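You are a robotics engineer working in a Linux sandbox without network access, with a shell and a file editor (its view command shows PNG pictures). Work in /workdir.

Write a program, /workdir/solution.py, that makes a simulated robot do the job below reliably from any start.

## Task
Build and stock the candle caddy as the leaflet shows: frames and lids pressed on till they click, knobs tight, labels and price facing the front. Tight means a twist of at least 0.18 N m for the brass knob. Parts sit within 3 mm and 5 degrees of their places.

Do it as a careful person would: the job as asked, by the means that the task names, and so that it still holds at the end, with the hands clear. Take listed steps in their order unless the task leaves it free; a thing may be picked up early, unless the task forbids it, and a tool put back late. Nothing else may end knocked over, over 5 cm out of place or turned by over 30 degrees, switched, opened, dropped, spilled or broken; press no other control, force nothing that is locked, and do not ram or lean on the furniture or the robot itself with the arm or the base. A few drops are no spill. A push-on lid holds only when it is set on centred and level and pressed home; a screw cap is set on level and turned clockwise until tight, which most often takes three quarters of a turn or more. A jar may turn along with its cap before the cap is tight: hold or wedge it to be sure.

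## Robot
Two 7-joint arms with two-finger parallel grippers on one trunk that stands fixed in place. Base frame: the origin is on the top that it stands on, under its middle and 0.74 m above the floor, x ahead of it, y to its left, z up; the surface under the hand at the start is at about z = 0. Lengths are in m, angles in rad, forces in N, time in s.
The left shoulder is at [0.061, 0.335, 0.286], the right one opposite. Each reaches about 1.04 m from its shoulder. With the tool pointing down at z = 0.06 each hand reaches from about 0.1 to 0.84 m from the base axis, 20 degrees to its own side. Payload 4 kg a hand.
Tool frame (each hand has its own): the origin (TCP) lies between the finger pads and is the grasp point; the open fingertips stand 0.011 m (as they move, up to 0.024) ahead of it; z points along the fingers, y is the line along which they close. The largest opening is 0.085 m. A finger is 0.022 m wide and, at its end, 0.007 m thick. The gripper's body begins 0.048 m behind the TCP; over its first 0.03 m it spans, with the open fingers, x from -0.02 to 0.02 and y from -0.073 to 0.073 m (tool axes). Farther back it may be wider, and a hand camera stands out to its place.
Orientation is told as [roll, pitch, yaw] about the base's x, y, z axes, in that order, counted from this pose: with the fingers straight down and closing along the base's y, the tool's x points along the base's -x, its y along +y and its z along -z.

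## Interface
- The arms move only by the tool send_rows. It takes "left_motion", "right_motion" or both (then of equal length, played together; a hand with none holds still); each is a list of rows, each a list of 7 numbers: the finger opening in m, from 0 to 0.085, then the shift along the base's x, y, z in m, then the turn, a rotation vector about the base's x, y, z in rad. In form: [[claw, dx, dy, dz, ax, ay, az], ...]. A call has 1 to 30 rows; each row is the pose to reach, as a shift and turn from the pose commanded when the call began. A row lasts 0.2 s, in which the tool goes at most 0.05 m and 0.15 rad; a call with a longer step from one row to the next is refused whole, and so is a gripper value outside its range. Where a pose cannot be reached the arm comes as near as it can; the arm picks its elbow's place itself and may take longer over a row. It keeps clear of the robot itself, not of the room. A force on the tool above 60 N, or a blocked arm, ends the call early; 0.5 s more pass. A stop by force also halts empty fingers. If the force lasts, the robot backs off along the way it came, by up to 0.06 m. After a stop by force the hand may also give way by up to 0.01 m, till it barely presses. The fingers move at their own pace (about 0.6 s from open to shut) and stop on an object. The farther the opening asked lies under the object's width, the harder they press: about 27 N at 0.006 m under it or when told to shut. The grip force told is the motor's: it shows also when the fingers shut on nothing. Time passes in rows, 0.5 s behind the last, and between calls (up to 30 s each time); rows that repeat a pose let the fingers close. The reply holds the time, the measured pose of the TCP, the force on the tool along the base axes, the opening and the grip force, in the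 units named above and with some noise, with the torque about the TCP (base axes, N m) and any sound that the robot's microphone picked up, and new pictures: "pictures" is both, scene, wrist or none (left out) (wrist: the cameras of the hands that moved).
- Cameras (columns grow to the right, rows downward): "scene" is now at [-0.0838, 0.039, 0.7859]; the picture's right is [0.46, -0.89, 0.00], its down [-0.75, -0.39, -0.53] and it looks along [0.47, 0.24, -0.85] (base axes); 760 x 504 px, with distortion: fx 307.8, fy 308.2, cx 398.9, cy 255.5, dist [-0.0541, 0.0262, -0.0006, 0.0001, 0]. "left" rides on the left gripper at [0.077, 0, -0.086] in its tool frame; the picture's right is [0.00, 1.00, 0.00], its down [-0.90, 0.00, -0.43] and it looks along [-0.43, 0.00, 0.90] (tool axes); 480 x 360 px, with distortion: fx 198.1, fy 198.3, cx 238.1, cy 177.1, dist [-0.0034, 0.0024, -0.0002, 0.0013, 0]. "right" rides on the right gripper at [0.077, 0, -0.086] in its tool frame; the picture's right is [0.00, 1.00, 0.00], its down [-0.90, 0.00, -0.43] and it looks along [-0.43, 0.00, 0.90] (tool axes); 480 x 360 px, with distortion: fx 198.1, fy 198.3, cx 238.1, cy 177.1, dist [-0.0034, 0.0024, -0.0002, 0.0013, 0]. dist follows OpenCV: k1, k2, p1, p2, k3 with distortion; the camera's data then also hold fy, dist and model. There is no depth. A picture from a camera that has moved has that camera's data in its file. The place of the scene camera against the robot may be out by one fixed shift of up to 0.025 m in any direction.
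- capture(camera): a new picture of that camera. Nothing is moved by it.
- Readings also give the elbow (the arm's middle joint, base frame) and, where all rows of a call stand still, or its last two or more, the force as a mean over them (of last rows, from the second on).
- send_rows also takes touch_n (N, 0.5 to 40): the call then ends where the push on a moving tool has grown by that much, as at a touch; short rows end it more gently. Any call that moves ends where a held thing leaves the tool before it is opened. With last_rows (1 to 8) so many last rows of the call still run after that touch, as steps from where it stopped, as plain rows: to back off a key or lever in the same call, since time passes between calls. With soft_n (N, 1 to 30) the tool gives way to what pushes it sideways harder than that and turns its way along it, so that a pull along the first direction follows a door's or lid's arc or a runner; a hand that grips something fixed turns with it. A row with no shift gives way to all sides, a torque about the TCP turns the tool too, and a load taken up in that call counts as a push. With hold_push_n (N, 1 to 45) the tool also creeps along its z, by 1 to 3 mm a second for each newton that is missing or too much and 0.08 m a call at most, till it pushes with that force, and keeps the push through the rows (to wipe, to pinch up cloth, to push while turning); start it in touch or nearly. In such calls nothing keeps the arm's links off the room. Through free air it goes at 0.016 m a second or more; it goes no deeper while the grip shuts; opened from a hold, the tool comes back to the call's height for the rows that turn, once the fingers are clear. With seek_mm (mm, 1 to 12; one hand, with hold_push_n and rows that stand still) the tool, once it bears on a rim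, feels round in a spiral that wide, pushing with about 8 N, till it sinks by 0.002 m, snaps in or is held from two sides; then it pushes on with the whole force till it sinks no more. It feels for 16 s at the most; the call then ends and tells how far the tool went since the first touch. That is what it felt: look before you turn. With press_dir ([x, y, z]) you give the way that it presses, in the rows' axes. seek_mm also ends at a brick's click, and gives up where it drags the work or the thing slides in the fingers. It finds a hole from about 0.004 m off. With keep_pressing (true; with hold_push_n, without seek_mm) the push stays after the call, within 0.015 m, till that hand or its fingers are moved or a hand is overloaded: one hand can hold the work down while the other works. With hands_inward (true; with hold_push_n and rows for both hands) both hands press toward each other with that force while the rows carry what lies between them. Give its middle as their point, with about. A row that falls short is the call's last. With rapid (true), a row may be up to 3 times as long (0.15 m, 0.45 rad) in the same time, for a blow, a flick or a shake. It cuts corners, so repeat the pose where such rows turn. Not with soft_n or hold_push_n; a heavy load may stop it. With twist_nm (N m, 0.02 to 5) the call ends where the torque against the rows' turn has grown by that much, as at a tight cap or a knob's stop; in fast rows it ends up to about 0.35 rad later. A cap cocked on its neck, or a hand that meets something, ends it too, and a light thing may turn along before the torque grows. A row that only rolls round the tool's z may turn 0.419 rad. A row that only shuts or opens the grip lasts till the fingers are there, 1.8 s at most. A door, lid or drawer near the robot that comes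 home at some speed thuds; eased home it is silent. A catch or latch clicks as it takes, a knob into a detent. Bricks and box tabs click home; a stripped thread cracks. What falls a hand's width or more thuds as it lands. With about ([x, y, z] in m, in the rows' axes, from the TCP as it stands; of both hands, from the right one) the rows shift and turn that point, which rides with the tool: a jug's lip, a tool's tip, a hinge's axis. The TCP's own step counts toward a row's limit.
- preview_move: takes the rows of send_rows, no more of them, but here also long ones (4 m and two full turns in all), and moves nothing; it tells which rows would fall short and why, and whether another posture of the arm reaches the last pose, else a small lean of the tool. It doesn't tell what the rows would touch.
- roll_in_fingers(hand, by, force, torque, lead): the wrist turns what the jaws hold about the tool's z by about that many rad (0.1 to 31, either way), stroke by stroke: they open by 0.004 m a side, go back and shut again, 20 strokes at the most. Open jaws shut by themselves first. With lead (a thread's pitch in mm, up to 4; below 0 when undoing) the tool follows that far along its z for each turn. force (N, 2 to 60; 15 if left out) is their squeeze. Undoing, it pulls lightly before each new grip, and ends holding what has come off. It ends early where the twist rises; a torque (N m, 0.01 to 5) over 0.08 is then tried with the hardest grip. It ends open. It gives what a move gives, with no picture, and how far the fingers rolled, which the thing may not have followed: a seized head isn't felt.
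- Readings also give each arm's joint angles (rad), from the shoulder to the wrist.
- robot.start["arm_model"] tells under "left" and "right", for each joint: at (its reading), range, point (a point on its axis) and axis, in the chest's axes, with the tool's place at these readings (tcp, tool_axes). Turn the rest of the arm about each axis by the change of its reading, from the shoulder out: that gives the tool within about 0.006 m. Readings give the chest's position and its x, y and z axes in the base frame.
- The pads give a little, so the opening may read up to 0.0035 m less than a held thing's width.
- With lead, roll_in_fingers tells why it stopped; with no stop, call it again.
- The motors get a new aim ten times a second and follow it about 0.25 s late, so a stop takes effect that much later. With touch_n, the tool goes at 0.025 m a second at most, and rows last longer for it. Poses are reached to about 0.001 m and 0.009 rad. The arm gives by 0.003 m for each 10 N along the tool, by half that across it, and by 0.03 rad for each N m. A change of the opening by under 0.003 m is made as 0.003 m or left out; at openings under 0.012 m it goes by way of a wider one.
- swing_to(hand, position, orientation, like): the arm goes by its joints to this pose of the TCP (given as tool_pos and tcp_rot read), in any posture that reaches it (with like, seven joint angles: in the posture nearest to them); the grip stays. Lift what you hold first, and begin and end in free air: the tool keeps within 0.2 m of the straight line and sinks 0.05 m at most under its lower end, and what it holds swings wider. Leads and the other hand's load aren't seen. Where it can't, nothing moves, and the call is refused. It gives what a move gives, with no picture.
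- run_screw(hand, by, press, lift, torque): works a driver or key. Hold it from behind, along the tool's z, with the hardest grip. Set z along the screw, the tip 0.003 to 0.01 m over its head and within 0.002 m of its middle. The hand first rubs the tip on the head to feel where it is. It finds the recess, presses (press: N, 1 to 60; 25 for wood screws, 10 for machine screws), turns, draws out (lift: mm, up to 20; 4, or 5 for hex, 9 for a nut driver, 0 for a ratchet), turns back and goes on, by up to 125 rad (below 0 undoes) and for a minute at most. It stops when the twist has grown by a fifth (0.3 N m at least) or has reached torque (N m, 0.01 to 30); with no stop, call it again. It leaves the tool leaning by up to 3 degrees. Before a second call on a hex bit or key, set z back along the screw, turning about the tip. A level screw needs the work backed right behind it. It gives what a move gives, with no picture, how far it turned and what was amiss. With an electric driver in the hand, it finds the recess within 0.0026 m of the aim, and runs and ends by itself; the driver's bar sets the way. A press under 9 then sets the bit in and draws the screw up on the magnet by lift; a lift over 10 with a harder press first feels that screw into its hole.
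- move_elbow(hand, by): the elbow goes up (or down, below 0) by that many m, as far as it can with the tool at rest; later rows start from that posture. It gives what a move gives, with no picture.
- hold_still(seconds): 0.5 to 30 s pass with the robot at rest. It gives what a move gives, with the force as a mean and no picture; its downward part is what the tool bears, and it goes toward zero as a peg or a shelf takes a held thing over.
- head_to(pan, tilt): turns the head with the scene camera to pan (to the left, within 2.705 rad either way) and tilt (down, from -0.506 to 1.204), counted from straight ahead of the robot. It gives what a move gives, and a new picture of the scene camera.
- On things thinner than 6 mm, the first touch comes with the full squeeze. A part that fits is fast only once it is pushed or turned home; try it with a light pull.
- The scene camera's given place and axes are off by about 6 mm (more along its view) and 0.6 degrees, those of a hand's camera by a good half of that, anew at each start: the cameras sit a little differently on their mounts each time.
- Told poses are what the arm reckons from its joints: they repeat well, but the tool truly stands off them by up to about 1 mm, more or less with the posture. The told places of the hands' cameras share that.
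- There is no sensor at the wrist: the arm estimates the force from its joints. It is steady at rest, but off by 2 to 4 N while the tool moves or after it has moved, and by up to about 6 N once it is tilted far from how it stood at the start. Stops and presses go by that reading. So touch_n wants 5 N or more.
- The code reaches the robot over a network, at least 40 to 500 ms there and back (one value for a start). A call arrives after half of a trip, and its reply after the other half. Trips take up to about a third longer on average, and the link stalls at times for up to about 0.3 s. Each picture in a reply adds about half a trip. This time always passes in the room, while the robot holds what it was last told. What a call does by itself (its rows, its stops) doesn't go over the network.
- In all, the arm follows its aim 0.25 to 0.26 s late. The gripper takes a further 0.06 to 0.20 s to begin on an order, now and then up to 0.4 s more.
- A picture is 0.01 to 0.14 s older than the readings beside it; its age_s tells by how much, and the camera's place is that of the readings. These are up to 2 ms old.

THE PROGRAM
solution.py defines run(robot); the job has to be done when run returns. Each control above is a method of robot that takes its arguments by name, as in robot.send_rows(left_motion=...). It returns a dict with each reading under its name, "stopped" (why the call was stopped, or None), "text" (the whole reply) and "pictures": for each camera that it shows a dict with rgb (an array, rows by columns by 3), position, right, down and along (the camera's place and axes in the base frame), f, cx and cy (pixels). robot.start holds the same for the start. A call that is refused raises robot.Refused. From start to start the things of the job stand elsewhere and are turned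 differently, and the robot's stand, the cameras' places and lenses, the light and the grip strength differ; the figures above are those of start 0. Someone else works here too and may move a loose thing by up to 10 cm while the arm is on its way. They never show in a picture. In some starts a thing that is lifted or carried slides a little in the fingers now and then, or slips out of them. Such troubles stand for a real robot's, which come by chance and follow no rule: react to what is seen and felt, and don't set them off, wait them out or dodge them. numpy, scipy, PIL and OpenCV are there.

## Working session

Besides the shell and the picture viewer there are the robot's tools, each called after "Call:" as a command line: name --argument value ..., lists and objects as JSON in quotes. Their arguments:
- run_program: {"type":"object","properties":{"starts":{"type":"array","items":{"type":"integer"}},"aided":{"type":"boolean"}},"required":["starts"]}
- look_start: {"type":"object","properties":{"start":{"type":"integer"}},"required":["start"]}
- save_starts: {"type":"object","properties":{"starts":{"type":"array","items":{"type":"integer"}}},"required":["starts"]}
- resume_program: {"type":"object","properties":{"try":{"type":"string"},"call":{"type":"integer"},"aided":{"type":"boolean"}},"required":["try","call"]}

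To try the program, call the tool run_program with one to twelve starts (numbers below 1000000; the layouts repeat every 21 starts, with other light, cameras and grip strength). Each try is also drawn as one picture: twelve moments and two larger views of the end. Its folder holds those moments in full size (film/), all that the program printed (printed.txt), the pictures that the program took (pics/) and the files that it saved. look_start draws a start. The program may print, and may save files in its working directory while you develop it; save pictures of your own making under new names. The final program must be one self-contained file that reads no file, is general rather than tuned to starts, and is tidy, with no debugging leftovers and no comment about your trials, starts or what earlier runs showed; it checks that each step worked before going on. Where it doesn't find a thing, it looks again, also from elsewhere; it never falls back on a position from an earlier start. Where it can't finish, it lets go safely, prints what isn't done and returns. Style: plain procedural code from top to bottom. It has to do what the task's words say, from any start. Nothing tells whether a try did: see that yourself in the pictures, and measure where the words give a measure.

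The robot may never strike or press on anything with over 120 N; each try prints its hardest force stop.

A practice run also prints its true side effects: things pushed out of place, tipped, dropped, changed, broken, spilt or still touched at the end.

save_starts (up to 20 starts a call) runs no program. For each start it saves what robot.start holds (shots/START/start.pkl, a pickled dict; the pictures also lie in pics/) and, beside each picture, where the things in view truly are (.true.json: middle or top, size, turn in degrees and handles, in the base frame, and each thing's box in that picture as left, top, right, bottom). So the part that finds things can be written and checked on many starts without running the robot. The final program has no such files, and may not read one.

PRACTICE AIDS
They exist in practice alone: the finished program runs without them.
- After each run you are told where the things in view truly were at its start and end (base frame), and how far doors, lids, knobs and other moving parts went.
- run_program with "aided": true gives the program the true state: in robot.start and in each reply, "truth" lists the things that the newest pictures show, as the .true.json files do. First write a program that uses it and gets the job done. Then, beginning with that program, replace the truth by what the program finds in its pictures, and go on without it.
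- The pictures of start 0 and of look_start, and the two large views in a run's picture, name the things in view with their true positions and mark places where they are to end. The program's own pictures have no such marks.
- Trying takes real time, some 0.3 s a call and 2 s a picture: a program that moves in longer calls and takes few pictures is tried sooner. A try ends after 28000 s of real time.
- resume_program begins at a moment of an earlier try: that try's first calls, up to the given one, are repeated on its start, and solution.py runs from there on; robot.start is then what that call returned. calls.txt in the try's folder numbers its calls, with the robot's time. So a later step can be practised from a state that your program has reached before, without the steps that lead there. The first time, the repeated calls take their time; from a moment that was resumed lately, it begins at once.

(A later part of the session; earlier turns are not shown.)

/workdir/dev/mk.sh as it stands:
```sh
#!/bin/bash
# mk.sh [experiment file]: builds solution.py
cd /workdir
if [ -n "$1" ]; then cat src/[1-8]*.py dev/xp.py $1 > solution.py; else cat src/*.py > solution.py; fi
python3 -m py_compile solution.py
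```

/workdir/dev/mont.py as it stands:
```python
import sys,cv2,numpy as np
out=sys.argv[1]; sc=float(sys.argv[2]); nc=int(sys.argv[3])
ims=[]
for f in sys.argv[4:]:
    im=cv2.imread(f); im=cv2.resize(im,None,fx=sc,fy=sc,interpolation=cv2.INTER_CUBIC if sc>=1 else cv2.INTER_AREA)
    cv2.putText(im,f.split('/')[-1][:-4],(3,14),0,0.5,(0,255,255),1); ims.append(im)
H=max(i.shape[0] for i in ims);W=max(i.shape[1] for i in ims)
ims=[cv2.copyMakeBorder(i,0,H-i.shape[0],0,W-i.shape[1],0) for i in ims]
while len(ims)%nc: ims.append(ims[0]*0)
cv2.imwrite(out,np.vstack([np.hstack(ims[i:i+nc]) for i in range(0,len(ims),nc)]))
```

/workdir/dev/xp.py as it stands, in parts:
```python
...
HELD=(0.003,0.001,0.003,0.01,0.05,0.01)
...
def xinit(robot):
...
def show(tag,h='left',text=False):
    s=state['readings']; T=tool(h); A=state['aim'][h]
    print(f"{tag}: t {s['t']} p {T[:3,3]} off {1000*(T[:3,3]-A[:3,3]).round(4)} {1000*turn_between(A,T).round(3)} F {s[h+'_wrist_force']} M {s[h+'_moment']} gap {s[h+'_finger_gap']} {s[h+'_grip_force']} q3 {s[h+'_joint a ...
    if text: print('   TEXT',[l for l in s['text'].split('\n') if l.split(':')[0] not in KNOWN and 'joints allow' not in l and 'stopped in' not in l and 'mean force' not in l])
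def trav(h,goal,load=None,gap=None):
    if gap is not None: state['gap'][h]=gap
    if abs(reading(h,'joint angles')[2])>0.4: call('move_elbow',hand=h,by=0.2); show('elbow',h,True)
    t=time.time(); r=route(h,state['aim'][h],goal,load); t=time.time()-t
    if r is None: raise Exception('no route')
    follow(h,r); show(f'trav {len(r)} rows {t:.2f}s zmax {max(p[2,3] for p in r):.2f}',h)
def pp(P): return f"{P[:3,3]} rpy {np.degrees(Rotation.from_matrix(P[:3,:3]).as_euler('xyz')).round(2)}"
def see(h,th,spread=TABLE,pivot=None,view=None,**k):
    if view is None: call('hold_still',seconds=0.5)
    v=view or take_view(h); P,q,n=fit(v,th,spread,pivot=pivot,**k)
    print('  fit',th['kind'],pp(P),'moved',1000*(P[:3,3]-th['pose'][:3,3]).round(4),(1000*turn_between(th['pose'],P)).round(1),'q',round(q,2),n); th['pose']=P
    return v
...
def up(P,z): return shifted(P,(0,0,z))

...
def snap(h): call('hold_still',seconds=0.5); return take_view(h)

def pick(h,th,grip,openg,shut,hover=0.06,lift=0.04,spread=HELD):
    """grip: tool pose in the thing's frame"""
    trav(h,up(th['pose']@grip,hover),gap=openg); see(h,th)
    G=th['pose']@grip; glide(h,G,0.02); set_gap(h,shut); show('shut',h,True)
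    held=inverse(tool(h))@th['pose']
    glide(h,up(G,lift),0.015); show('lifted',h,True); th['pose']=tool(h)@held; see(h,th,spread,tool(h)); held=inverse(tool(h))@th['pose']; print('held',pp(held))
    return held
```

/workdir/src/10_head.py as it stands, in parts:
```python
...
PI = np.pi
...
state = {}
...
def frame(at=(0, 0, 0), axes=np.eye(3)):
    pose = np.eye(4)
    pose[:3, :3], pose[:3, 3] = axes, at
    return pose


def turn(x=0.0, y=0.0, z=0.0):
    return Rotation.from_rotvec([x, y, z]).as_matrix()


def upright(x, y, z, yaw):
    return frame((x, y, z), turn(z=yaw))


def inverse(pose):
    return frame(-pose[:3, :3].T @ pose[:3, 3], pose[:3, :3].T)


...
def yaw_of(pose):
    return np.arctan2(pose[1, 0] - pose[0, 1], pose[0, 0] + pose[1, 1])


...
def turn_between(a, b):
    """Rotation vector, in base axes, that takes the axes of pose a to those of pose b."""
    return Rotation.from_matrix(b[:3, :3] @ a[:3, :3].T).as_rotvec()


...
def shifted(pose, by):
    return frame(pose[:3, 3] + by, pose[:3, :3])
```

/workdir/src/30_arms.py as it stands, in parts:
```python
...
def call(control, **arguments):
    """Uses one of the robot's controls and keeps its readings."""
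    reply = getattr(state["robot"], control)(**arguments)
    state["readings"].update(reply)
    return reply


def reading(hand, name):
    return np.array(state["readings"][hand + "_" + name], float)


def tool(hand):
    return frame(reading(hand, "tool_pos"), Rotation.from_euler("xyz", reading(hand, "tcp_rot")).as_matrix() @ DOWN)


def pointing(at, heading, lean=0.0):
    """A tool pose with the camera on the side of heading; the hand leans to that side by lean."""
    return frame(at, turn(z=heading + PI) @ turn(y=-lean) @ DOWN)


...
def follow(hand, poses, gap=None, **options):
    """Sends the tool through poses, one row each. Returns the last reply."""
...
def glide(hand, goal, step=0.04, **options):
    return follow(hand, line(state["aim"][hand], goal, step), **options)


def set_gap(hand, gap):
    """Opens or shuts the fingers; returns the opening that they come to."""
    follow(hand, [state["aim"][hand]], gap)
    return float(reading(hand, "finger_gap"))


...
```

Call:
resume_program --try "010_start0" --call 139

```text
start 0: the program ran to its end; ended at 305 s after 31 calls; force stops 0; side effects: none; picture: runs/013_start0/film.png
truly, at the start (base frame, m): caddy base middle [0.374, 0.226, 0.018], turned 86.0 degrees; upper tier middle [0.513, 0.259, 0.014], turned 91.0 degrees; wooden handle bar middle [0.18, 0.222, 0.008], turned -94.0 degrees; small brown candle middle [0.438, 0.478, 0.031], turned 98.0 degrees; small green candle middle [0.421, 0.565, 0.031], turned 43.0 degrees; small brown candle middle [0.344, 0.687, 0.031], turned 103.0 degrees; small green candle middle [0.281, 0.519, 0.031], turned 104.0 degrees; small brown candle middle [0.243, 0.618, 0.031], turned 174.0 degrees; chalk price sign middle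 [0.553, 0.686, 0.023], turned 111.0 degrees; end frame middle [0.278, -0.141, 0.131], turned 82.0 degrees; brass knob middle [0.571, 0.471, 0.012], turned 115.0 degrees; end frame middle [0.29, -0.052, 0.131], turned 82.0 degrees; brass knob middle [0.544, 0.552, 0.012], turned 101.0 degrees; small candle lid middle [0.564, 0.027, 0.009], turned 107.0 degrees; small candle lid middle [0.528, -0.05, 0.009], turned 111.0 degrees; small candle lid middle [0.563, -0.187, 0.009], turned 86.0 degrees
truly, at the end (base frame, m): caddy base middle [0.374, 0.226, 0.018], turned 86.0 degrees; upper tier middle [0.368, 0.226, 0.142], turned 86.0 degrees; wooden handle bar middle [0.367, 0.228, 0.242], turned -94.0 degrees; small brown candle middle [0.438, 0.478, 0.031], turned 98.0 degrees; small green candle middle [0.421, 0.565, 0.031], turned 43.0 degrees; small brown candle middle [0.344, 0.687, 0.031], turned 103.0 degrees; small green candle middle [0.281, 0.519, 0.031], turned 104.0 degrees; small brown candle middle [0.243, 0.618, 0.031], turned 174.0 degrees; chalk price sign middle [0.553, 0.686, 0.023], turned 111.0 degrees; end frame middle [0.357, 0.082, 0.137], turned 86.0 degrees; brass knob middle [0.378, 0.371, 0.265], turned 109.0 degrees; end frame middle [0.378, 0.371, 0.137], turned -94.0 degrees; brass knob middle [0.544, 0.552, 0.012], turned 101.0 degrees; small candle lid middle [0.564, 0.027, 0.009], turned 107.0 degrees; small candle lid middle [0.528, -0.05, 0.009], turned 111.0 degrees; small candle lid middle [0.563, -0.187, 0.009], turned 86.0 degrees
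trav 22 rows 0.02s zmax 0.37: t 188.2 p [0.572  0.4716 0.078 ] off [1.  0.6 0. ] [0. 0. 4.] F [-1.0, 1.2, -0.7] M [-0.05, -0.16, 0.02] gap 0.05 0.1 q3 0.33 stop None
  fit knob [ 0.5694  0.4707 -0.    ] rpy [-0.    0.   -1.97] moved [-1.6 -0.3 -0. ] [ -0.    0.  -34.3] q 0.9 47
shut: t 191.7 p [0.5697 0.4711 0.0285] off [0.3 0.4 0.5] [ 0.  2. -2.] F [-0.7, 0.1, -0.6] M [0.1, -0.13, 0.07] gap 0.0256 26.4 q3 0.29 stop None
   TEXT []
lifted: t 192.8 p [0.5694 0.4706 0.0679] off [-0.  -0.1 -0.1] [ 0.  2. -0.] F [-0.3, -0.4, -1.0] M [0.15, 0.11, -0.01] gap 0.0256 26.3 q3 0.307 stop None
   TEXT []
  fit knob [0.5695 0.47   0.0394] rpy [-0.   -0.   -1.85] moved [ 0.4 -0.3 -0. ] [-0. -0.  0.] q 0.94 32
held [-0.0001  0.0004  0.0285] rpy [180.     0.11  -0.24]
trav 13 rows 0.01s zmax 0.32: t 197.1 p [0.3775 0.3709 0.3194] off [ 0.1 -0.   0.4] [ 2. -4.  2.] F [-0.1, 0.4, -0.5] M [0.01, 0.07, 0.07] gap 0.0256 27.0 q3 0.311 stop None
  fit knob [0.3774 0.3707 0.2903] rpy [ 0.11 -0.23 -1.74] moved [ 0.   0.2 -0.6] [ 0. -0.  0.] q 0.96 23
held [-0.0002  0.0006  0.0286] rpy [180.     0.23  -0.19]
above: t 199.0 p [0.3777 0.3711 0.2949] off [ 0.3  0.2 -0.1] [ 2. -2.  3.] F [-0.7, -0.3, -0.4] M [0.17, -0.07, 0.13] gap 0.0256 27.0 q3 0.311 stop None
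touch: t 201.6 p [0.3775 0.3708 0.2846] off [0. 0. 0.] [0. 0. 0.] F [-0.5, -0.1, 0.4] M [0.16, 0.12, 0.06] gap 0.0256 27.2 q3 0.311 stop stopped in row 1 (left hand): the force on the tool changed by as much as was asked; the c
   TEXT []
expected z 0.27900058711754183
roll: t 234.7 p [0.3773 0.371  0.2838] off [0. 0. 0.] [0. 0. 0.] F [-0.5, 0.6, -0.7] M [-0.09, 0.01, 0.15] gap 0.0384 0.1 q3 0.202 stop None
   TEXT ['fingers rolled: 6.301', 'strokes: 4']
None
roll: t 268.0 p [0.3777 0.3709 0.283 ] off [0. 0. 0.] [0. 0. 0.] F [-0.2, 0.5, 0.2] M [0.0, 0.07, -0.04] gap 0.0384 0.0 q3 0.136 stop None
   TEXT ['fingers rolled: 6.301', 'strokes: 4']
None
roll: t 301.4 p [0.3775 0.3711 0.2822] off [0. 0. 0.] [0. 0. 0.] F [-0.1, -0.7, -0.2] M [0.12, 0.06, 0.06] gap 0.0384 0.0 q3 0.089 stop None
   TEXT ['fingers rolled: 6.301', 'strokes: 4']
None
```

```bash
cd /workdir && cut -c1-250 runs/013_start0/printed.txt | head -12; cat runs/013_start0/calls.txt | tail -32 | tr '\n' ';'
```

```text
trav 22 rows 0.02s zmax 0.37: t 188.2 p [0.572  0.4716 0.078 ] off [1.  0.6 0. ] [0. 0. 4.] F [-1.0, 1.2, -0.7] M [-0.05, -0.16, 0.02] gap 0.05 0.1 q3 0.33 stop None
  fit knob [ 0.5694  0.4707 -0.    ] rpy [-0.    0.   -1.97] moved [-1.6 -0.3 -0. ] [ -0.    0.  -34.3] q 0.9 47
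shut: t 191.7 p [0.5697 0.4711 0.0285] off [0.3 0.4 0.5] [ 0.  2. -2.] F [-0.7, 0.1, -0.6] M [0.1, -0.13, 0.07] gap 0.0256 26.4 q3 0.29 stop None
   TEXT []
lifted: t 192.8 p [0.5694 0.4706 0.0679] off [-0.  -0.1 -0.1] [ 0.  2. -0.] F [-0.3, -0.4, -1.0] M [0.15, 0.11, -0.01] gap 0.0256 26.3 q3 0.307 stop None
   TEXT []
  fit knob [0.5695 0.47   0.0394] rpy [-0.   -0.   -1.85] moved [ 0.4 -0.3 -0. ] [-0. -0.  0.] q 0.94 32
held [-0.0001  0.0004  0.0285] rpy [180.     0.11  -0.24]
trav 13 rows 0.01s zmax 0.32: t 197.1 p [0.3775 0.3709 0.3194] off [ 0.1 -0.   0.4] [ 2. -4.  2.] F [-0.1, 0.4, -0.5] M [0.01, 0.07, 0.07] gap 0.0256 27.0 q3 0.311 stop None
  fit knob [0.3774 0.3707 0.2903] rpy [ 0.11 -0.23 -1.74] moved [ 0.   0.2 -0.6] [ 0. -0.  0.] q 0.96 23
held [-0.0002  0.0006  0.0286] rpy [180.     0.23  -0.19]
above: t 199.0 p [0.3777 0.3711 0.2949] off [ 0.3  0.2 -0.1] [ 2. -2.  3.] F [-0.7, -0.3, -0.4] M [0.17, -0.07, 0.13] gap 0.0256 27.0 q3 0.311 stop None
139 181.9 s hold_still;140 182.7 s send_rows;141 187.4 s send_rows;142 188.2 s send_rows;143 189.2 s hold_still;144 189.3 s capture;145 190.5 s send_rows;146 191.7 s send_rows;147 192.8 s send_rows;148 193.9 s hold_still;149 193.9 s capture;150 197.1 s send_rows;151 198.2 s hold_still;152 198.2 s capture;153 199.0 s send_rows;154 200.1 s hold_still;155 200.1 s capture;156 201.6 s send_rows;157 202.6 s hold_still;158 202.6 s capture;159 234.7 s roll_in_fingers;160 235.8 s hold_still;161 235.8 s capture;162 268.0 s roll_in_fingers;163 269.0 s hold_still;164 269.1 s capture;165 301.4 s roll_in_fingers;166 302.5 s hold_still;167 302.5 s capture;168 303.5 s send_rows;169 304.6 s hold_still;170 304.6 s capture;
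```

```bash
cd /workdir && cat > dev/ex6.py <<'EOF'
def run(robot):
    X=xinit(robot); h='left'
    for i in range(2):
        r=call('roll_in_fingers',hand=h,by=31,force=20,torque=0.25,lead=1.0); state['aim'][h]=tool(h); state['gap'][h]=float(reading(h,'finger_gap')); show('roll',text=True); print(r['stopped'],r['text'][-200:]); snap(h)
    # own twist test
    set_gap(h,0.0); show('shut'); r=call('hold_still',seconds=0.5); show('rest'); A=state['aim'][h]
    for a in np.arange(1,9)*0.02:
        follow(h,[A@frame(axes=turn(z=a))]*2); show(f'a {a:.2f}')
    set_gap(h,0.05); show('open')
    glide(h,up(state['aim'][h],0.05)); snap(h)
EOF
dev/mk.sh dev/ex6.py
```

```text
(no output)
```

Call:
resume_program --try "013_start0" --call 166

```text
start 0: the program ran to its end; ended at 419 s after 20 calls; force stops 0; side effects: none; picture: runs/014_start0/film.png
truly, at the start (base frame, m): caddy base middle [0.374, 0.226, 0.018], turned 86.0 degrees; upper tier middle [0.513, 0.259, 0.014], turned 91.0 degrees; wooden handle bar middle [0.18, 0.222, 0.008], turned -94.0 degrees; small brown candle middle [0.438, 0.478, 0.031], turned 98.0 degrees; small green candle middle [0.421, 0.565, 0.031], turned 43.0 degrees; small brown candle middle [0.344, 0.687, 0.031], turned 103.0 degrees; small green candle middle [0.281, 0.519, 0.031], turned 104.0 degrees; small brown candle middle [0.243, 0.618, 0.031], turned 174.0 degrees; chalk price sign middle [0.553, 0.686, 0.023], turned 111.0 degrees; end frame middle [0.278, -0.141, 0.131], turned 82.0 degrees; brass knob middle [0.571, 0.471, 0.012], turned 115.0 degrees; end frame middle [0.29, -0.052, 0.131], turned 82.0 degrees; brass knob middle [0.544, 0.552, 0.012], turned 101.0 degrees; small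 candle lid middle [0.564, 0.027, 0.009], turned 107.0 degrees; small candle lid middle [0.528, -0.05, 0.009], turned 111.0 degrees; small candle lid middle [0.563, -0.187, 0.009], turned 86.0 degrees
truly, at the end (base frame, m): caddy base middle [0.374, 0.226, 0.018], turned 86.0 degrees; upper tier middle [0.368, 0.226, 0.142], turned 86.0 degrees; wooden handle bar middle [0.367, 0.228, 0.242], turned -94.0 degrees; small brown candle middle [0.438, 0.478, 0.031], turned 98.0 degrees; small green candle middle [0.421, 0.565, 0.031], turned 43.0 degrees; small brown candle middle [0.344, 0.687, 0.031], turned 103.0 degrees; small green candle middle [0.281, 0.519, 0.031], turned 104.0 degrees; small brown candle middle [0.243, 0.618, 0.031], turned 174.0 degrees; chalk price sign middle [0.553, 0.686, 0.023], turned 111.0 degrees; end frame middle [0.357, 0.082, 0.137], turned 86.0 degrees; brass knob middle [0.378, 0.371, 0.262], turned 97.0 degrees; end frame middle [0.378, 0.371, 0.137], turned -94.0 degrees; brass knob middle [0.544, 0.552, 0.012], turned 101.0 degrees; small candle lid middle [0.564, 0.027, 0.009], turned 107.0 degrees; small candle lid middle [0.528, -0.05, 0.009], turned 111.0 degrees; small candle lid middle [0.563, -0.187, 0.009], turned 86.0 degrees
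0.3708 0.2802] off [0. 0. 0.] [0. 0. 0.] F [-0.6, -0.5, -1.7] M [0.15, -0.1, 0.09] gap 0.038 0.2 q3 -0.056 stop None
   TEXT ['fingers rolled: 15.01', 'strokes: 6']
None ht_elbow: [0.0931, -0.3271, 0.7048]
chest position: [-0.0, -0.0, 0.2858]
chest axes: [[1.0, 0.0, 0.0], [0.0, 1.0, 0.0], [0.0, 0.0, 1.0]]
head pan, tilt: [0.475, 1.009]
fingers rolled: 15.01
strokes: 6
roll: t 404.7 p [0.3782 0.3713 0.2788] off [0. 0. 0.] [0. 0. 0.] F [-0.3, -1.0, 0.2] M [0.25, 0.06, -0.04] gap 0.038 0.0 q3 0.079 stop the twist at the wrist rose to the torque asked for
   TEXT ['fingers rolled: 4.049', 'strokes: 4']
the twist at the wrist rose to the torque asked for .0, 0.2858]
chest axes: [[1.0, 0.0, 0.0], [0.0, 1.0, 0.0], [0.0, 0.0, 1.0]]
head pan, tilt: [0.475, 1.009]
fingers rolled: 4.049
strokes: 4
stopped: the twist at the wrist rose to the torque asked for
shut: t 407.0 p [0.3781 0.3713 0.2788] off [-0.1  0.   0. ] [-0.  0.  2.] F [-0.4, -0.8, 0.6] M [0.22, 0.06, -0.03] gap 0.0252 26.9 q3 0.08 stop None
rest: t 408.1 p [0.3782 0.3713 0.2788] off [0. 0. 0.] [-0.  0.  2.] F [-0.1, -0.8, 0.5] M [0.28, 0.08, 0.0] gap 0.0252 26.7 q3 0.08 stop None
a 0.02: t 409.0 p [0.3783 0.3714 0.2788] off [0.1 0.1 0. ] [-1. -2.  6.] F [-0.3, -1.1, -0.1] M [0.31, -0.03, 0.18] gap 0.0252 26.3 q3 0.079 stop None
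a 0.04: t 410.0 p [0.3784 0.3715 0.2788] off [0.2 0.2 0. ] [-3. -3.  7.] F [-0.2, -0.8, 0.3] M [0.15, -0.07, 0.22] gap 0.0252 26.8 q3 0.079 stop None
a 0.06: t 410.9 p [0.3785 0.3715 0.2788] off [0.3 0.2 0. ] [-0. -4.  8.] F [-0.6, -0.9, 0.0] M [0.12, -0.07, 0.23] gap 0.0252 26.8 q3 0.077 stop None
a 0.08: t 411.9 p [0.3783 0.3714 0.2788] off [0.1 0.1 0. ] [-1. -7. 11.] F [0.3, -0.1, -0.5] M [0.12, -0.06, 0.27] gap 0.0252 26.9 q3 0.077 stop None
a 0.10: t 412.9 p [0.3784 0.3714 0.2788] off [0.2 0.1 0. ] [-1. -3. 10.] F [0.1, 0.2, -0.3] M [0.01, 0.04, 0.37] gap 0.0252 26.7 q3 0.075 stop None
a 0.12: t 413.8 p [0.3784 0.3714 0.2788] off [0.2 0.1 0. ] [-1. -3. 10.] F [-0.1, -0.2, -0.7] M [0.17, -0.05, 0.18] gap 0.0252 26.5 q3 0.075 stop None
a 0.14: t 414.8 p [0.3783 0.3713 0.2788] off [0.1 0.  0. ] [ 1. -3.  4.] F [-0.5, -0.3, -0.6] M [0.11, 0.03, 0.24] gap 0.0252 26.5 q3 0.072 stop None
a 0.16: t 415.7 p [0.3784 0.3713 0.2788] off [0.2 0.  0. ] [-0. -3.  7.] F [-0.2, -0.1, -0.9] M [0.07, 0.03, 0.3] gap 0.0256 26.8 q3 0.072 stop None
open: t 416.7 p [0.3784 0.3713 0.2787] off [ 0.2  0.  -0.1] [-0. -3. -2.] F [-0.2, 0.2, -0.8] M [0.06, 0.04, -0.05] gap 0.0508 0.1 q3 0.072 stop None
```

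```bash
cd /workdir && cut -c1-250 runs/014_start0/printed.txt | head -24
```

```text
roll: t 365.2 p [0.3774 0.3708 0.2802] off [0. 0. 0.] [0. 0. 0.] F [-0.6, -0.5, -1.7] M [0.15, -0.1, 0.09] gap 0.038 0.2 q3 -0.056 stop None
   TEXT ['fingers rolled: 15.01', 'strokes: 6']
None ht_elbow: [0.0931, -0.3271, 0.7048]
chest position: [-0.0, -0.0, 0.2858]
chest axes: [[1.0, 0.0, 0.0], [0.0, 1.0, 0.0], [0.0, 0.0, 1.0]]
head pan, tilt: [0.475, 1.009]
fingers rolled: 15.01
strokes: 6
roll: t 404.7 p [0.3782 0.3713 0.2788] off [0. 0. 0.] [0. 0. 0.] F [-0.3, -1.0, 0.2] M [0.25, 0.06, -0.04] gap 0.038 0.0 q3 0.079 stop the twist at the wrist rose to the torque asked for
   TEXT ['fingers rolled: 4.049', 'strokes: 4']
the twist at the wrist rose to the torque asked for .0, 0.2858]
chest axes: [[1.0, 0.0, 0.0], [0.0, 1.0, 0.0], [0.0, 0.0, 1.0]]
head pan, tilt: [0.475, 1.009]
fingers rolled: 4.049
strokes: 4
stopped: the twist at the wrist rose to the torque asked for
shut: t 407.0 p [0.3781 0.3713 0.2788] off [-0.1  0.   0. ] [-0.  0.  2.] F [-0.4, -0.8, 0.6] M [0.22, 0.06, -0.03] gap 0.0252 26.9 q3 0.08 stop None
rest: t 408.1 p [0.3782 0.3713 0.2788] off [0. 0. 0.] [-0.  0.  2.] F [-0.1, -0.8, 0.5] M [0.28, 0.08, 0.0] gap 0.0252 26.7 q3 0.08 stop None
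a 0.02: t 409.0 p [0.3783 0.3714 0.2788] off [0.1 0.1 0. ] [-1. -2.  6.] F [-0.3, -1.1, -0.1] M [0.31, -0.03, 0.18] gap 0.0252 26.3 q3 0.079 stop None
a 0.04: t 410.0 p [0.3784 0.3715 0.2788] off [0.2 0.2 0. ] [-3. -3.  7.] F [-0.2, -0.8, 0.3] M [0.15, -0.07, 0.22] gap 0.0252 26.8 q3 0.079 stop None
a 0.06: t 410.9 p [0.3785 0.3715 0.2788] off [0.3 0.2 0. ] [-0. -4.  8.] F [-0.6, -0.9, 0.0] M [0.12, -0.07, 0.23] gap 0.0252 26.8 q3 0.077 stop None
a 0.08: t 411.9 p [0.3783 0.3714 0.2788] off [0.1 0.1 0. ] [-1. -7. 11.] F [0.3, -0.1, -0.5] M [0.12, -0.06, 0.27] gap 0.0252 26.9 q3 0.077 stop None
a 0.10: t 412.9 p [0.3784 0.3714 0.2788] off [0.2 0.1 0. ] [-1. -3. 10.] F [0.1, 0.2, -0.3] M [0.01, 0.04, 0.37] gap 0.0252 26.7 q3 0.075 stop None
a 0.12: t 413.8 p [0.3784 0.3714 0.2788] off [0.2 0.1 0. ] [-1. -3. 10.] F [-0.1, -0.2, -0.7] M [0.17, -0.05, 0.18] gap 0.0252 26.5 q3 0.075 stop None
```

```bash
cd /workdir && tail -22 runs/014_start0/calls.txt | tr '\n' ';'; cat > dev/ex6.py <<'EOF'
def mz(h,n=8):
    return np.mean([call('hold_still',seconds=0.5)[h+'_moment'][2] for _ in range(n)])
def run(robot):
    X=xinit(robot); h='left'
    print('open',mz(h,16),reading(h,'joint angles'))
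    set_gap(h,0.0); print('shut',mz(h,16)); A=state['aim'][h]
    for a in np.arange(1,9)*0.1:
        follow(h,[A@frame(axes=turn(z=a))]*2); print(f'a {a:.2f}',mz(h,12).round(3),turn_between(A,tool(h))[2].round(3))
    set_gap(h,0.05); print('open',mz(h,16))
    glide(h,up(state['aim'][h],0.05)); snap(h)
EOF
dev/mk.sh dev/ex6.py
```

```text
165 301.4 s roll_in_fingers;166 302.5 s hold_still;167 365.2 s roll_in_fingers;168 366.2 s hold_still;169 366.3 s capture;170 404.7 s roll_in_fingers;171 405.8 s hold_still;172 405.8 s capture;173 407.0 s send_rows;174 408.1 s hold_still;175 409.0 s send_rows;176 410.0 s send_rows;177 410.9 s send_rows;178 411.9 s send_rows;179 412.9 s send_rows;180 413.8 s send_rows;181 414.8 s send_rows;182 415.7 s send_rows;183 416.7 s send_rows;184 417.6 s send_rows;185 418.7 s hold_still;186 418.8 s capture;
```

Call:
resume_program --try "014_start0" --call 171

```text
start 0: the program ran to its end; ended at 569 s after 157 calls; force stops 0; side effects: none; picture: runs/015_start0/film.png
truly, at the start (base frame, m): caddy base middle [0.374, 0.226, 0.018], turned 86.0 degrees; upper tier middle [0.513, 0.259, 0.014], turned 91.0 degrees; wooden handle bar middle [0.18, 0.222, 0.008], turned -94.0 degrees; small brown candle middle [0.438, 0.478, 0.031], turned 98.0 degrees; small green candle middle [0.421, 0.565, 0.031], turned 43.0 degrees; small brown candle middle [0.344, 0.687, 0.031], turned 103.0 degrees; small green candle middle [0.281, 0.519, 0.031], turned 104.0 degrees; small brown candle middle [0.243, 0.618, 0.031], turned 174.0 degrees; chalk price sign middle [0.553, 0.686, 0.023], turned 111.0 degrees; end frame middle [0.278, -0.141, 0.131], turned 82.0 degrees; brass knob middle [0.571, 0.471, 0.012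], turned 115.0 degrees; end frame middle [0.29, -0.052, 0.131], turned 82.0 degrees; brass knob middle [0.544, 0.552, 0.012], turned 101.0 degrees; small candle lid middle [0.564, 0.027, 0.009], turned 107.0 degrees; small candle lid middle [0.528, -0.05, 0.009], turned 111.0 degrees; small candle lid middle [0.563, -0.187, 0.009], turned 86.0 degrees
truly, at the end (base frame, m): caddy base middle [0.374, 0.226, 0.018], turned 86.0 degrees; upper tier middle [0.368, 0.227, 0.142], turned 86.0 degrees; wooden handle bar middle [0.367, 0.228, 0.242], turned -94.0 degrees; small brown candle middle [0.438, 0.478, 0.031], turned 98.0 degrees; small green candle middle [0.421, 0.565, 0.031], turned 43.0 degrees; small brown candle middle [0.344, 0.687, 0.031], turned 103.0 degrees; small green candle middle [0.281, 0.519, 0.031], turned 104.0 degrees; small brown candle middle [0.243, 0.618, 0.031], turned 174.0 degrees; chalk price sign middle [0.553, 0.686, 0.023], turned 111.0 degrees; end frame middle [0.357, 0.082, 0.137], turned 86.0 degrees; brass knob middle [0.378, 0.371, 0.262], turned 96.0 degrees; end frame middle [0.378, 0.371, 0.137], turned -94.0 degrees; brass knob middle [0.544, 0.552, 0.012], turned 101.0 degrees; small candle lid middle [0.564, 0.027, 0.009], turned 107.0 degrees; small candle lid middle [0.528, -0.05, 0.009], turned 111.0 degrees; small candle lid middle [0.563, -0.187, 0.009], turned 86.0 degrees
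open -0.0325 [-0.047  0.072  0.079  1.88   0.007  1.197 -0.349]
shut -0.004375
a 0.10 0.091 -0.096
a 0.20 0.082 -0.197
a 0.30 0.104 -0.296
a 0.40 0.033 -0.399
a 0.50 -0.06 -0.504
a 0.60 -0.069 -0.602
a 0.70 0.031 -0.698
a 0.80 0.062 -0.801
open -0.0425
```

```bash
cd /workdir && cat > dev/ex6.py <<'EOF'
def yaw(r): return [(t['centre'],t['yaw']) for t in r.get('truth',[]) if 'knob' in t['name'] and t['centre'][2]>0.1]
def run(robot):
    X=xinit(robot); h='left'
    print(yaw(call('capture',camera=h)))
    for tq in(0.25,0.3,0.4,0.6,1.0):
        t=state['readings']['t']
        r=call('roll_in_fingers',hand=h,by=3,force=27,torque=tq,lead=1.0); state['aim'][h]=tool(h); state['gap'][h]=float(reading(h,'finger_gap')); print(tq,r['t']-t,r['stopped'],r['fingers rolled'],r['strokes'],r.get('heard'),tool(h)[:3,3],yaw(call('capture',camera=h)))
    set_gap(h,0.0); A=state['aim'][h]
    for a in np.arange(1,5)*0.3:
        r=follow(h,[A@frame(axes=turn(z=a-0.15)),A@frame(axes=turn(z=a))]); print(f'a {a:.2f}',r[h+'_moment'],yaw(call('capture',camera=h)))
    set_gap(h,0.05)
    glide(h,up(state['aim'][h],0.05)); snap(h)
EOF
dev/mk.sh dev/ex6.py
```

```text
(no output)
```

Call:
resume_program --try "014_start0" --call 171 --aided true

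```text
start 0: the program ran to its end; ended at 510 s after 24 calls; force stops 0; side effects: none; picture: runs/016_start0/film.png
truly, at the start (base frame, m): caddy base middle [0.374, 0.226, 0.018], turned 86.0 degrees; upper tier middle [0.513, 0.259, 0.014], turned 91.0 degrees; wooden handle bar middle [0.18, 0.222, 0.008], turned -94.0 degrees; small brown candle middle [0.438, 0.478, 0.031], turned 98.0 degrees; small green candle middle [0.421, 0.565, 0.031], turned 43.0 degrees; small brown candle middle [0.344, 0.687, 0.031], turned 103.0 degrees; small green candle middle [0.281, 0.519, 0.031], turned 104.0 degrees; small brown candle middle [0.243, 0.618, 0.031], turned 174.0 degrees; chalk price sign middle [0.553, 0.686, 0.023], turned 111.0 degrees; end frame middle [0.278, -0.141, 0.131], turned 82.0 degrees; brass knob middle [0.571, 0.471, 0.012], turned 115.0 degrees; end frame middle [0.29, -0.052, 0.131], turned 82.0 degrees; brass knob middle [0.544, 0.552, 0.012], turned 101.0 degrees; small candle lid middle [0.564, 0.027, 0.009], turned 107.0 degrees; small candle lid middle [0.528, -0.05, 0.009], turned 111.0 degrees; small candle lid middle [0.563, -0.187, 0.009], turned 86.0 degrees
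truly, at the end (base frame, m): caddy base middle [0.375, 0.226, 0.018], turned 86.0 degrees; upper tier middle [0.368, 0.227, 0.142], turned 86.0 degrees; wooden handle bar middle [0.367, 0.228, 0.242], turned -94.0 degrees; small brown candle middle [0.438, 0.478, 0.031], turned 98.0 degrees; small green candle middle [0.421, 0.565, 0.031], turned 43.0 degrees; small brown candle middle [0.344, 0.687, 0.031], turned 103.0 degrees; small green candle middle [0.281, 0.519, 0.031], turned 104.0 degrees; small brown candle middle [0.243, 0.618, 0.031], turned 174.0 degrees; chalk price sign middle [0.553, 0.686, 0.023], turned 111.0 degrees; end frame middle [0.357, 0.082, 0.137], turned 86.0 degrees; brass knob middle [0.379, 0.371, 0.262], turned 93.0 degrees; end frame middle [0.379, 0.371, 0.137], turned -94.0 degrees; brass knob middle [0.544, 0.552, 0.012], turned 101.0 degrees; small candle lid middle [0.564, 0.027, 0.009], turned 107.0 degrees; small candle lid middle [0.528, -0.05, 0.009], turned 111.0 degrees; small candle lid middle [0.563, -0.187, 0.009], turned 86.0 degrees
[([0.378, 0.371, 0.262], 99.0)]
0.25 11.800000000000011 the twist at the wrist rose to the torque asked for 0.035 2 None [0.3777 0.3712 0.2788] [([0.378, 0.371, 0.262], 98.0)]
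0.3 11.899999999999977 the twist at the wrist rose to the torque asked for 0.017 2 None [0.3779 0.3714 0.2787] [([0.378, 0.371, 0.262], 97.0)]
0.4 20.100000000000023 None 2.985 3 None [0.3778 0.3715 0.2779] [([0.378, 0.371, 0.262], 95.0)]
0.6 26.099999999999966 None 3.002 3 None [0.3777 0.3713 0.2775] [([0.378, 0.371, 0.262], 94.0)]
1.0 24.69999999999999 None 3.002 3 None [0.378  0.3714 0.2774] [([0.378, 0.371, 0.262], 93.0)]
a 0.30 [0.2, -0.03, 0.12] [([0.378, 0.371, 0.262], 93.0)]
a 0.60 [-0.01, 0.12, 0.32] [([0.378, 0.371, 0.262], 93.0)]
a 0.90 [-0.05, 0.03, 0.11] [([0.378, 0.371, 0.262], 93.0)]
a 1.20 [-0.01, 0.01, 0.29] [([0.379, 0.371, 0.262], 93.0)]
```

```bash
cd /workdir
cat > dev/ex6.py <<'EOF'
def run(robot):
    X=xinit(robot); h='left'
    base=X['base']; base['pose']=B=upright(0.3665,0.2263,0,1.4980); front=yaw_of(B)-PI/2
    X['f1']['pose']=B@frame((0.145,0,0.012)); X['f2']['pose']=B@frame((-0.145,0,0.012))
    X['tier']['pose']=B@frame((0,0,0.1277)); X['bar']['pose']=B@frame((0,0,0.2345)); X['k1']['pose']=B@frame((0.145,0,0.2505))
    glide(h,up(state['aim'][h],0.05),gap=0.085)
    st=X['stand']; s=X['sign']
    grip=pointing((0,0,0.027),0)
    trav(h,up(st['pose']@grip,0.06),gap=0.07); see(h,st); G=st['pose']@grip; glide(h,G,0.02); set_gap(h,0.03); show('shut')
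    glide(h,up(G,0.02),touch_n=10); show('lift',text=True); snap(h)
    glide(h,up(G,-0.003),touch_n=6); show('down',text=True); set_gap(h,0.07); glide(h,up(G,0.06)); see(h,st); s['pose']=st['pose']@frame((0,0,0.006))
    grip=pointing((0,-0.008,0.033),-PI/2,0.3)
    held=pick(h,s,grip,0.08,0.05,0.05,0.04,spread=(0.002,0.001,0.002,0.01,0.05,0.01))
    tgt=B@frame((0,-0.0576,0.004)); P=tgt@inverse(held)
    trav(h,up(P,0.04),(s,held)); s['pose']=tool(h)@held; v=see(h,s,HELD,tool(h)); see(h,base,view=v); held=inverse(tool(h))@s['pose']; print('held',pp(held))
    tgt=base['pose']@frame((0,-0.0576,0.004)); P=tgt@inverse(held)
    glide(h,up(P,0.018)); show('above'); snap(h)
    glide(h,up(P,-0.003),touch_n=6); show('touch',text=True); print('expected z',P[2,3]); snap(h)
    set_gap(h,0.08); glide(h,shifted(P,-0.06*P[:3,2])); s['pose']=tgt; see(h,s,(0.002,0.002,0.003,0.02,0.02,0.02))
EOF
dev/mk.sh dev/ex6.py
```

```text
(no output)
```

Call:
resume_program --try "014_start0" --call 171

```text
start 0: the program ran to its end; ended at 445 s after 35 calls; force stops 0; side effects: none; picture: runs/017_start0/film.png
truly, at the start (base frame, m): caddy base middle [0.374, 0.226, 0.018], turned 86.0 degrees; upper tier middle [0.513, 0.259, 0.014], turned 91.0 degrees; wooden handle bar middle [0.18, 0.222, 0.008], turned -94.0 degrees; small brown candle middle [0.438, 0.478, 0.031], turned 98.0 degrees; small green candle middle [0.421, 0.565, 0.031], turned 43.0 degrees; small brown candle middle [0.344, 0.687, 0.031], turned 103.0 degrees; small green candle middle [0.281, 0.519, 0.031], turned 104.0 degrees; small brown candle middle [0.243, 0.618, 0.031], turned 174.0 degrees; chalk price sign middle [0.553, 0.686, 0.023], turned 111.0 degrees; end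 frame middle [0.278, -0.141, 0.131], turned 82.0 degrees; brass knob middle [0.571, 0.471, 0.012], turned 115.0 degrees; end frame middle [0.29, -0.052, 0.131], turned 82.0 degrees; brass knob middle [0.544, 0.552, 0.012], turned 101.0 degrees; small candle lid middle [0.564, 0.027, 0.009], turned 107.0 degrees; small candle lid middle [0.528, -0.05, 0.009], turned 111.0 degrees; small candle lid middle [0.563, -0.187, 0.009], turned 86.0 degrees
truly, at the end (base frame, m): caddy base middle [0.374, 0.226, 0.018], turned 86.0 degrees; upper tier middle [0.368, 0.226, 0.142], turned 86.0 degrees; wooden handle bar middle [0.367, 0.228, 0.242], turned -94.0 degrees; small brown candle middle [0.438, 0.478, 0.031], turned 98.0 degrees; small brown candle middle [0.344, 0.687, 0.031], turned 103.0 degrees; small green candle middle [0.281, 0.519, 0.031], turned 104.0 degrees; small brown candle middle [0.243, 0.618, 0.031], turned 174.0 degrees; chalk price sign middle [0.425, 0.222, 0.025], turned 86.0 degrees; end frame middle [0.357, 0.082, 0.137], turned 86.0 degrees; brass knob middle [0.378, 0.371, 0.262], turned 99.0 degrees; end frame middle [0.378, 0.371, 0.137], turned -94.0 degrees; small candle lid middle [0.564, 0.027, 0.009], turned 107.0 degrees; small candle lid middle [0.528, -0.05, 0.009], turned 111.0 degrees; small candle lid middle [0.563, -0.187, 0.009], turned 86.0 degrees; small candle lid middle [0.403, -0.022, 0.009], turned 117.0 degrees; small candle lid middle [0.439, -0.112, 0.009], turned 90.0 degrees
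5515  0.6861 -0.    ] rpy [  0.    -0.   111.58] moved [-0.4  0.2 -0. ] [0.  0.  0.8] q 1.0 114
shut: t 415.3 p [0.5513 0.6863 0.0273] off [-0.2  0.2  0.3] [-2. -1. -7.] F [-1.5, -0.6, -0.6] M [0.2, -0.26, 0.01] gap 0.04 23.3 q3 0.365 stop None
lift: t 416.6 p [0.5512 0.686  0.0473] off [-0.3 -0.1  0.3] [-0. -0. -7.] F [-0.4, 0.9, -1.7] M [0.01, -0.02, 0.01] gap 0.04 22.7 q3 0.374 stop None
   TEXT []
down: t 419.5 p [0.5513 0.6858 0.0272] off [0. 0. 0.] [0. 0. 0.] F [-0.1, 0.3, -0.2] M [-0.01, 0.06, 0.14] gap 0.04 23.6 q3 0.365 stop stopped in row 1 (left hand): the force on the tool changed by as much as was asked; the c
   TEXT []
  fit stand [ 0.551   0.6851 -0.    ] rpy [  0.    -0.   111.37] moved [-0.5 -1.1 -0. ] [ 0.   0.  -3.7] q 1.0 114
trav 14 rows 0.01s zmax 0.09: t 426.2 p [0.5577 0.6881 0.0882] off [-0.7  0.1 -0.8] [2. 1. 2.] F [0.8, -0.3, -1.6] M [-0.09, 0.25, -0.06] gap 0.08 0.0 q3 0.096 stop None
  fit sign [0.5515 0.6852 0.006 ] rpy [  0.    -0.   111.59] moved [ 0.5  0.1 -0. ] [-0.   0.   3.8] q 0.9 167
shut: t 429.7 p [0.5591 0.6881 0.0384] off [ 0.1  0.  -0.6] [ 2.  1. -1.] F [0.8, -0.4, 0.0] M [0.09, 0.16, 0.0] gap 0.06 24.1 q3 0.094 stop None
   TEXT []
lifted: t 431.0 p [0.5586 0.6882 0.0787] off [-0.4  0.1 -0.3] [ 2.  1. -1.] F [0.3, -0.3, -0.9] M [0.05, 0.21, 0.01] gap 0.06 23.9 q3 0.096 stop None
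   TEXT []
  fit sign [0.5496 0.6846 0.046 ] rpy [  0.6    0.08 111.54] moved [-1.4 -0.6 -0.3] [-5.1  9.3 -0.8] q 1.0 271
held [0.0003 0.     0.0341] rpy [163.41  -0.18 -89.94]
trav 18 rows 0.06s zmax 0.12: t 436.4 p [0.4331 0.2216 0.0766] off [-0.3  0.3 -0.2] [ 3. -5.  6.] F [0.3, -0.2, -0.4] M [0.07, 0.04, 0.07] gap 0.06 24.5 q3 -0.073 stop None
  fit sign [0.4244 0.2223 0.0433] rpy [-1.66 -0.02 86.08] moved [ 0.5 -0.1 -0.4] [ -4.7 -24.3  -1.8] q 0.94 134
  fit base [ 0.3663  0.2266 -0.    ] rpy [-0.    0.   86.02] moved [-0.2  0.3 -0. ] [-0.  -0.   3.3] q 0.78 326
held [0.0008 0.0002 0.0344] rpy [162.01  -0.32 -89.79]
above: t 438.5 p [0.4334 0.2223 0.0549] off [-0.1  0.4 -0.1] [ 5. -5.  2.] F [0.4, -0.8, 1.0] M [0.13, 0.05, -0.07] gap 0.06 24.3 q3 -0.068 stop None
touch: t 441.1 p [0.4332 0.2221 0.0407] off [0. 0. 0.] [0. 0. 0.] F [0.8, 0.1, 1.5] M [0.01, 0.15, -0.03] gap 0.06 23.9 q3 -0.068 stop stopped in row 1 (left hand): the force on the tool changed by as much as was asked; the c
   TEXT []
expected z 0.03699877263809414
  fit sign [0.424  0.2225 0.0078] rpy [ 0.4  -0.01 86.  ] moved [ 0.2 -0.1  3.8] [ 0.6  7.  -0.3] q 1.0 106
```

```bash
cd /workdir && cut -c1-230 runs/017_start0/printed.txt | head -18; python3 dev/mont.py tmp/a.png 0.75 4 $(ls runs/017_start0/pics/*left.png | tail -8)
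```

```text
trav 19 rows 0.02s zmax 0.33: t 411.6 p [0.5521 0.6863 0.088 ] off [0.2 0.4 1. ] [ 0.  0. -6.] F [-0.3, 0.6, -0.5] M [-0.05, -0.01, 0.04] gap 0.0704 0.1 q3 0.386 stop None
  fit stand [ 0.5515  0.6861 -0.    ] rpy [  0.    -0.   111.58] moved [-0.4  0.2 -0. ] [0.  0.  0.8] q 1.0 114
shut: t 415.3 p [0.5513 0.6863 0.0273] off [-0.2  0.2  0.3] [-2. -1. -7.] F [-1.5, -0.6, -0.6] M [0.2, -0.26, 0.01] gap 0.04 23.3 q3 0.365 stop None
lift: t 416.6 p [0.5512 0.686  0.0473] off [-0.3 -0.1  0.3] [-0. -0. -7.] F [-0.4, 0.9, -1.7] M [0.01, -0.02, 0.01] gap 0.04 22.7 q3 0.374 stop None
   TEXT []
down: t 419.5 p [0.5513 0.6858 0.0272] off [0. 0. 0.] [0. 0. 0.] F [-0.1, 0.3, -0.2] M [-0.01, 0.06, 0.14] gap 0.04 23.6 q3 0.365 stop stopped in row 1 (left hand): the force on the tool changed by as much as was asked; the c
   TEXT []
  fit stand [ 0.551   0.6851 -0.    ] rpy [  0.    -0.   111.37] moved [-0.5 -1.1 -0. ] [ 0.   0.  -3.7] q 1.0 114
trav 14 rows 0.01s zmax 0.09: t 426.2 p [0.5577 0.6881 0.0882] off [-0.7  0.1 -0.8] [2. 1. 2.] F [0.8, -0.3, -1.6] M [-0.09, 0.25, -0.06] gap 0.08 0.0 q3 0.096 stop None
  fit sign [0.5515 0.6852 0.006 ] rpy [  0.    -0.   111.59] moved [ 0.5  0.1 -0. ] [-0.   0.   3.8] q 0.9 167
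shut: t 429.7 p [0.5591 0.6881 0.0384] off [ 0.1  0.  -0.6] [ 2.  1. -1.] F [0.8, -0.4, 0.0] M [0.09, 0.16, 0.0] gap 0.06 24.1 q3 0.094 stop None
   TEXT []
lifted: t 431.0 p [0.5586 0.6882 0.0787] off [-0.4  0.1 -0.3] [ 2.  1. -1.] F [0.3, -0.3, -0.9] M [0.05, 0.21, 0.01] gap 0.06 23.9 q3 0.096 stop None
   TEXT []
  fit sign [0.5496 0.6846 0.046 ] rpy [  0.6    0.08 111.54] moved [-1.4 -0.6 -0.3] [-5.1  9.3 -0.8] q 1.0 271
held [0.0003 0.     0.0341] rpy [163.41  -0.18 -89.94]
trav 18 rows 0.06s zmax 0.12: t 436.4 p [0.4331 0.2216 0.0766] off [-0.3  0.3 -0.2] [ 3. -5.  6.] F [0.3, -0.2, -0.4] M [0.07, 0.04, 0.07] gap 0.06 24.5 q3 -0.073 stop None
  fit sign [0.4244 0.2223 0.0433] rpy [-1.66 -0.02 86.08] moved [ 0.5 -0.1 -0.4] [ -4.7 -24.3  -1.8] q 0.94 134
```

View /workdir/tmp/a.png

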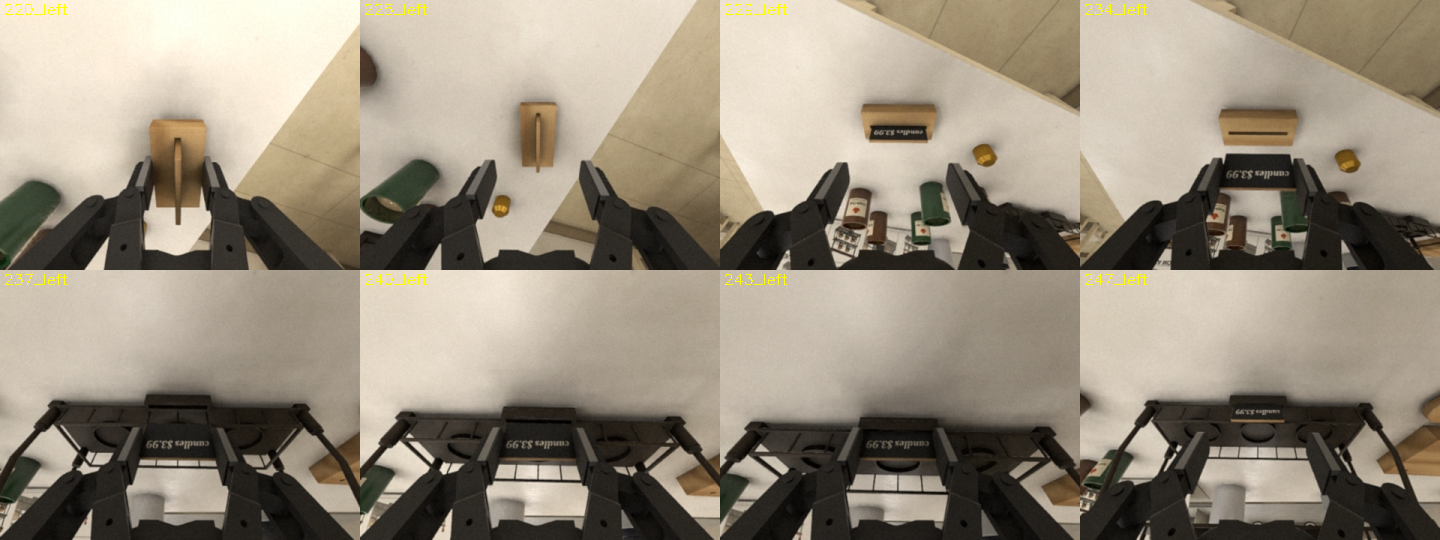

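```bash
cd /workdir && ls runs/017_start0/film; python3 -c "
import cv2; im=cv2.imread('runs/017_start0/film.png'); print(im.shape); H=im.shape[0]; cv2.imwrite('tmp/a.png',im[int(H*0.55):])"
```

```text
00_405s.png
01_405s.png
02_405s.png
03_426s.png
04_426s.png
05_426s.png
06_426s.png
07_426s.png
08_426s.png
09_445s.png
10_445s.png
11_445s.png
(1000, 1280, 3)
```

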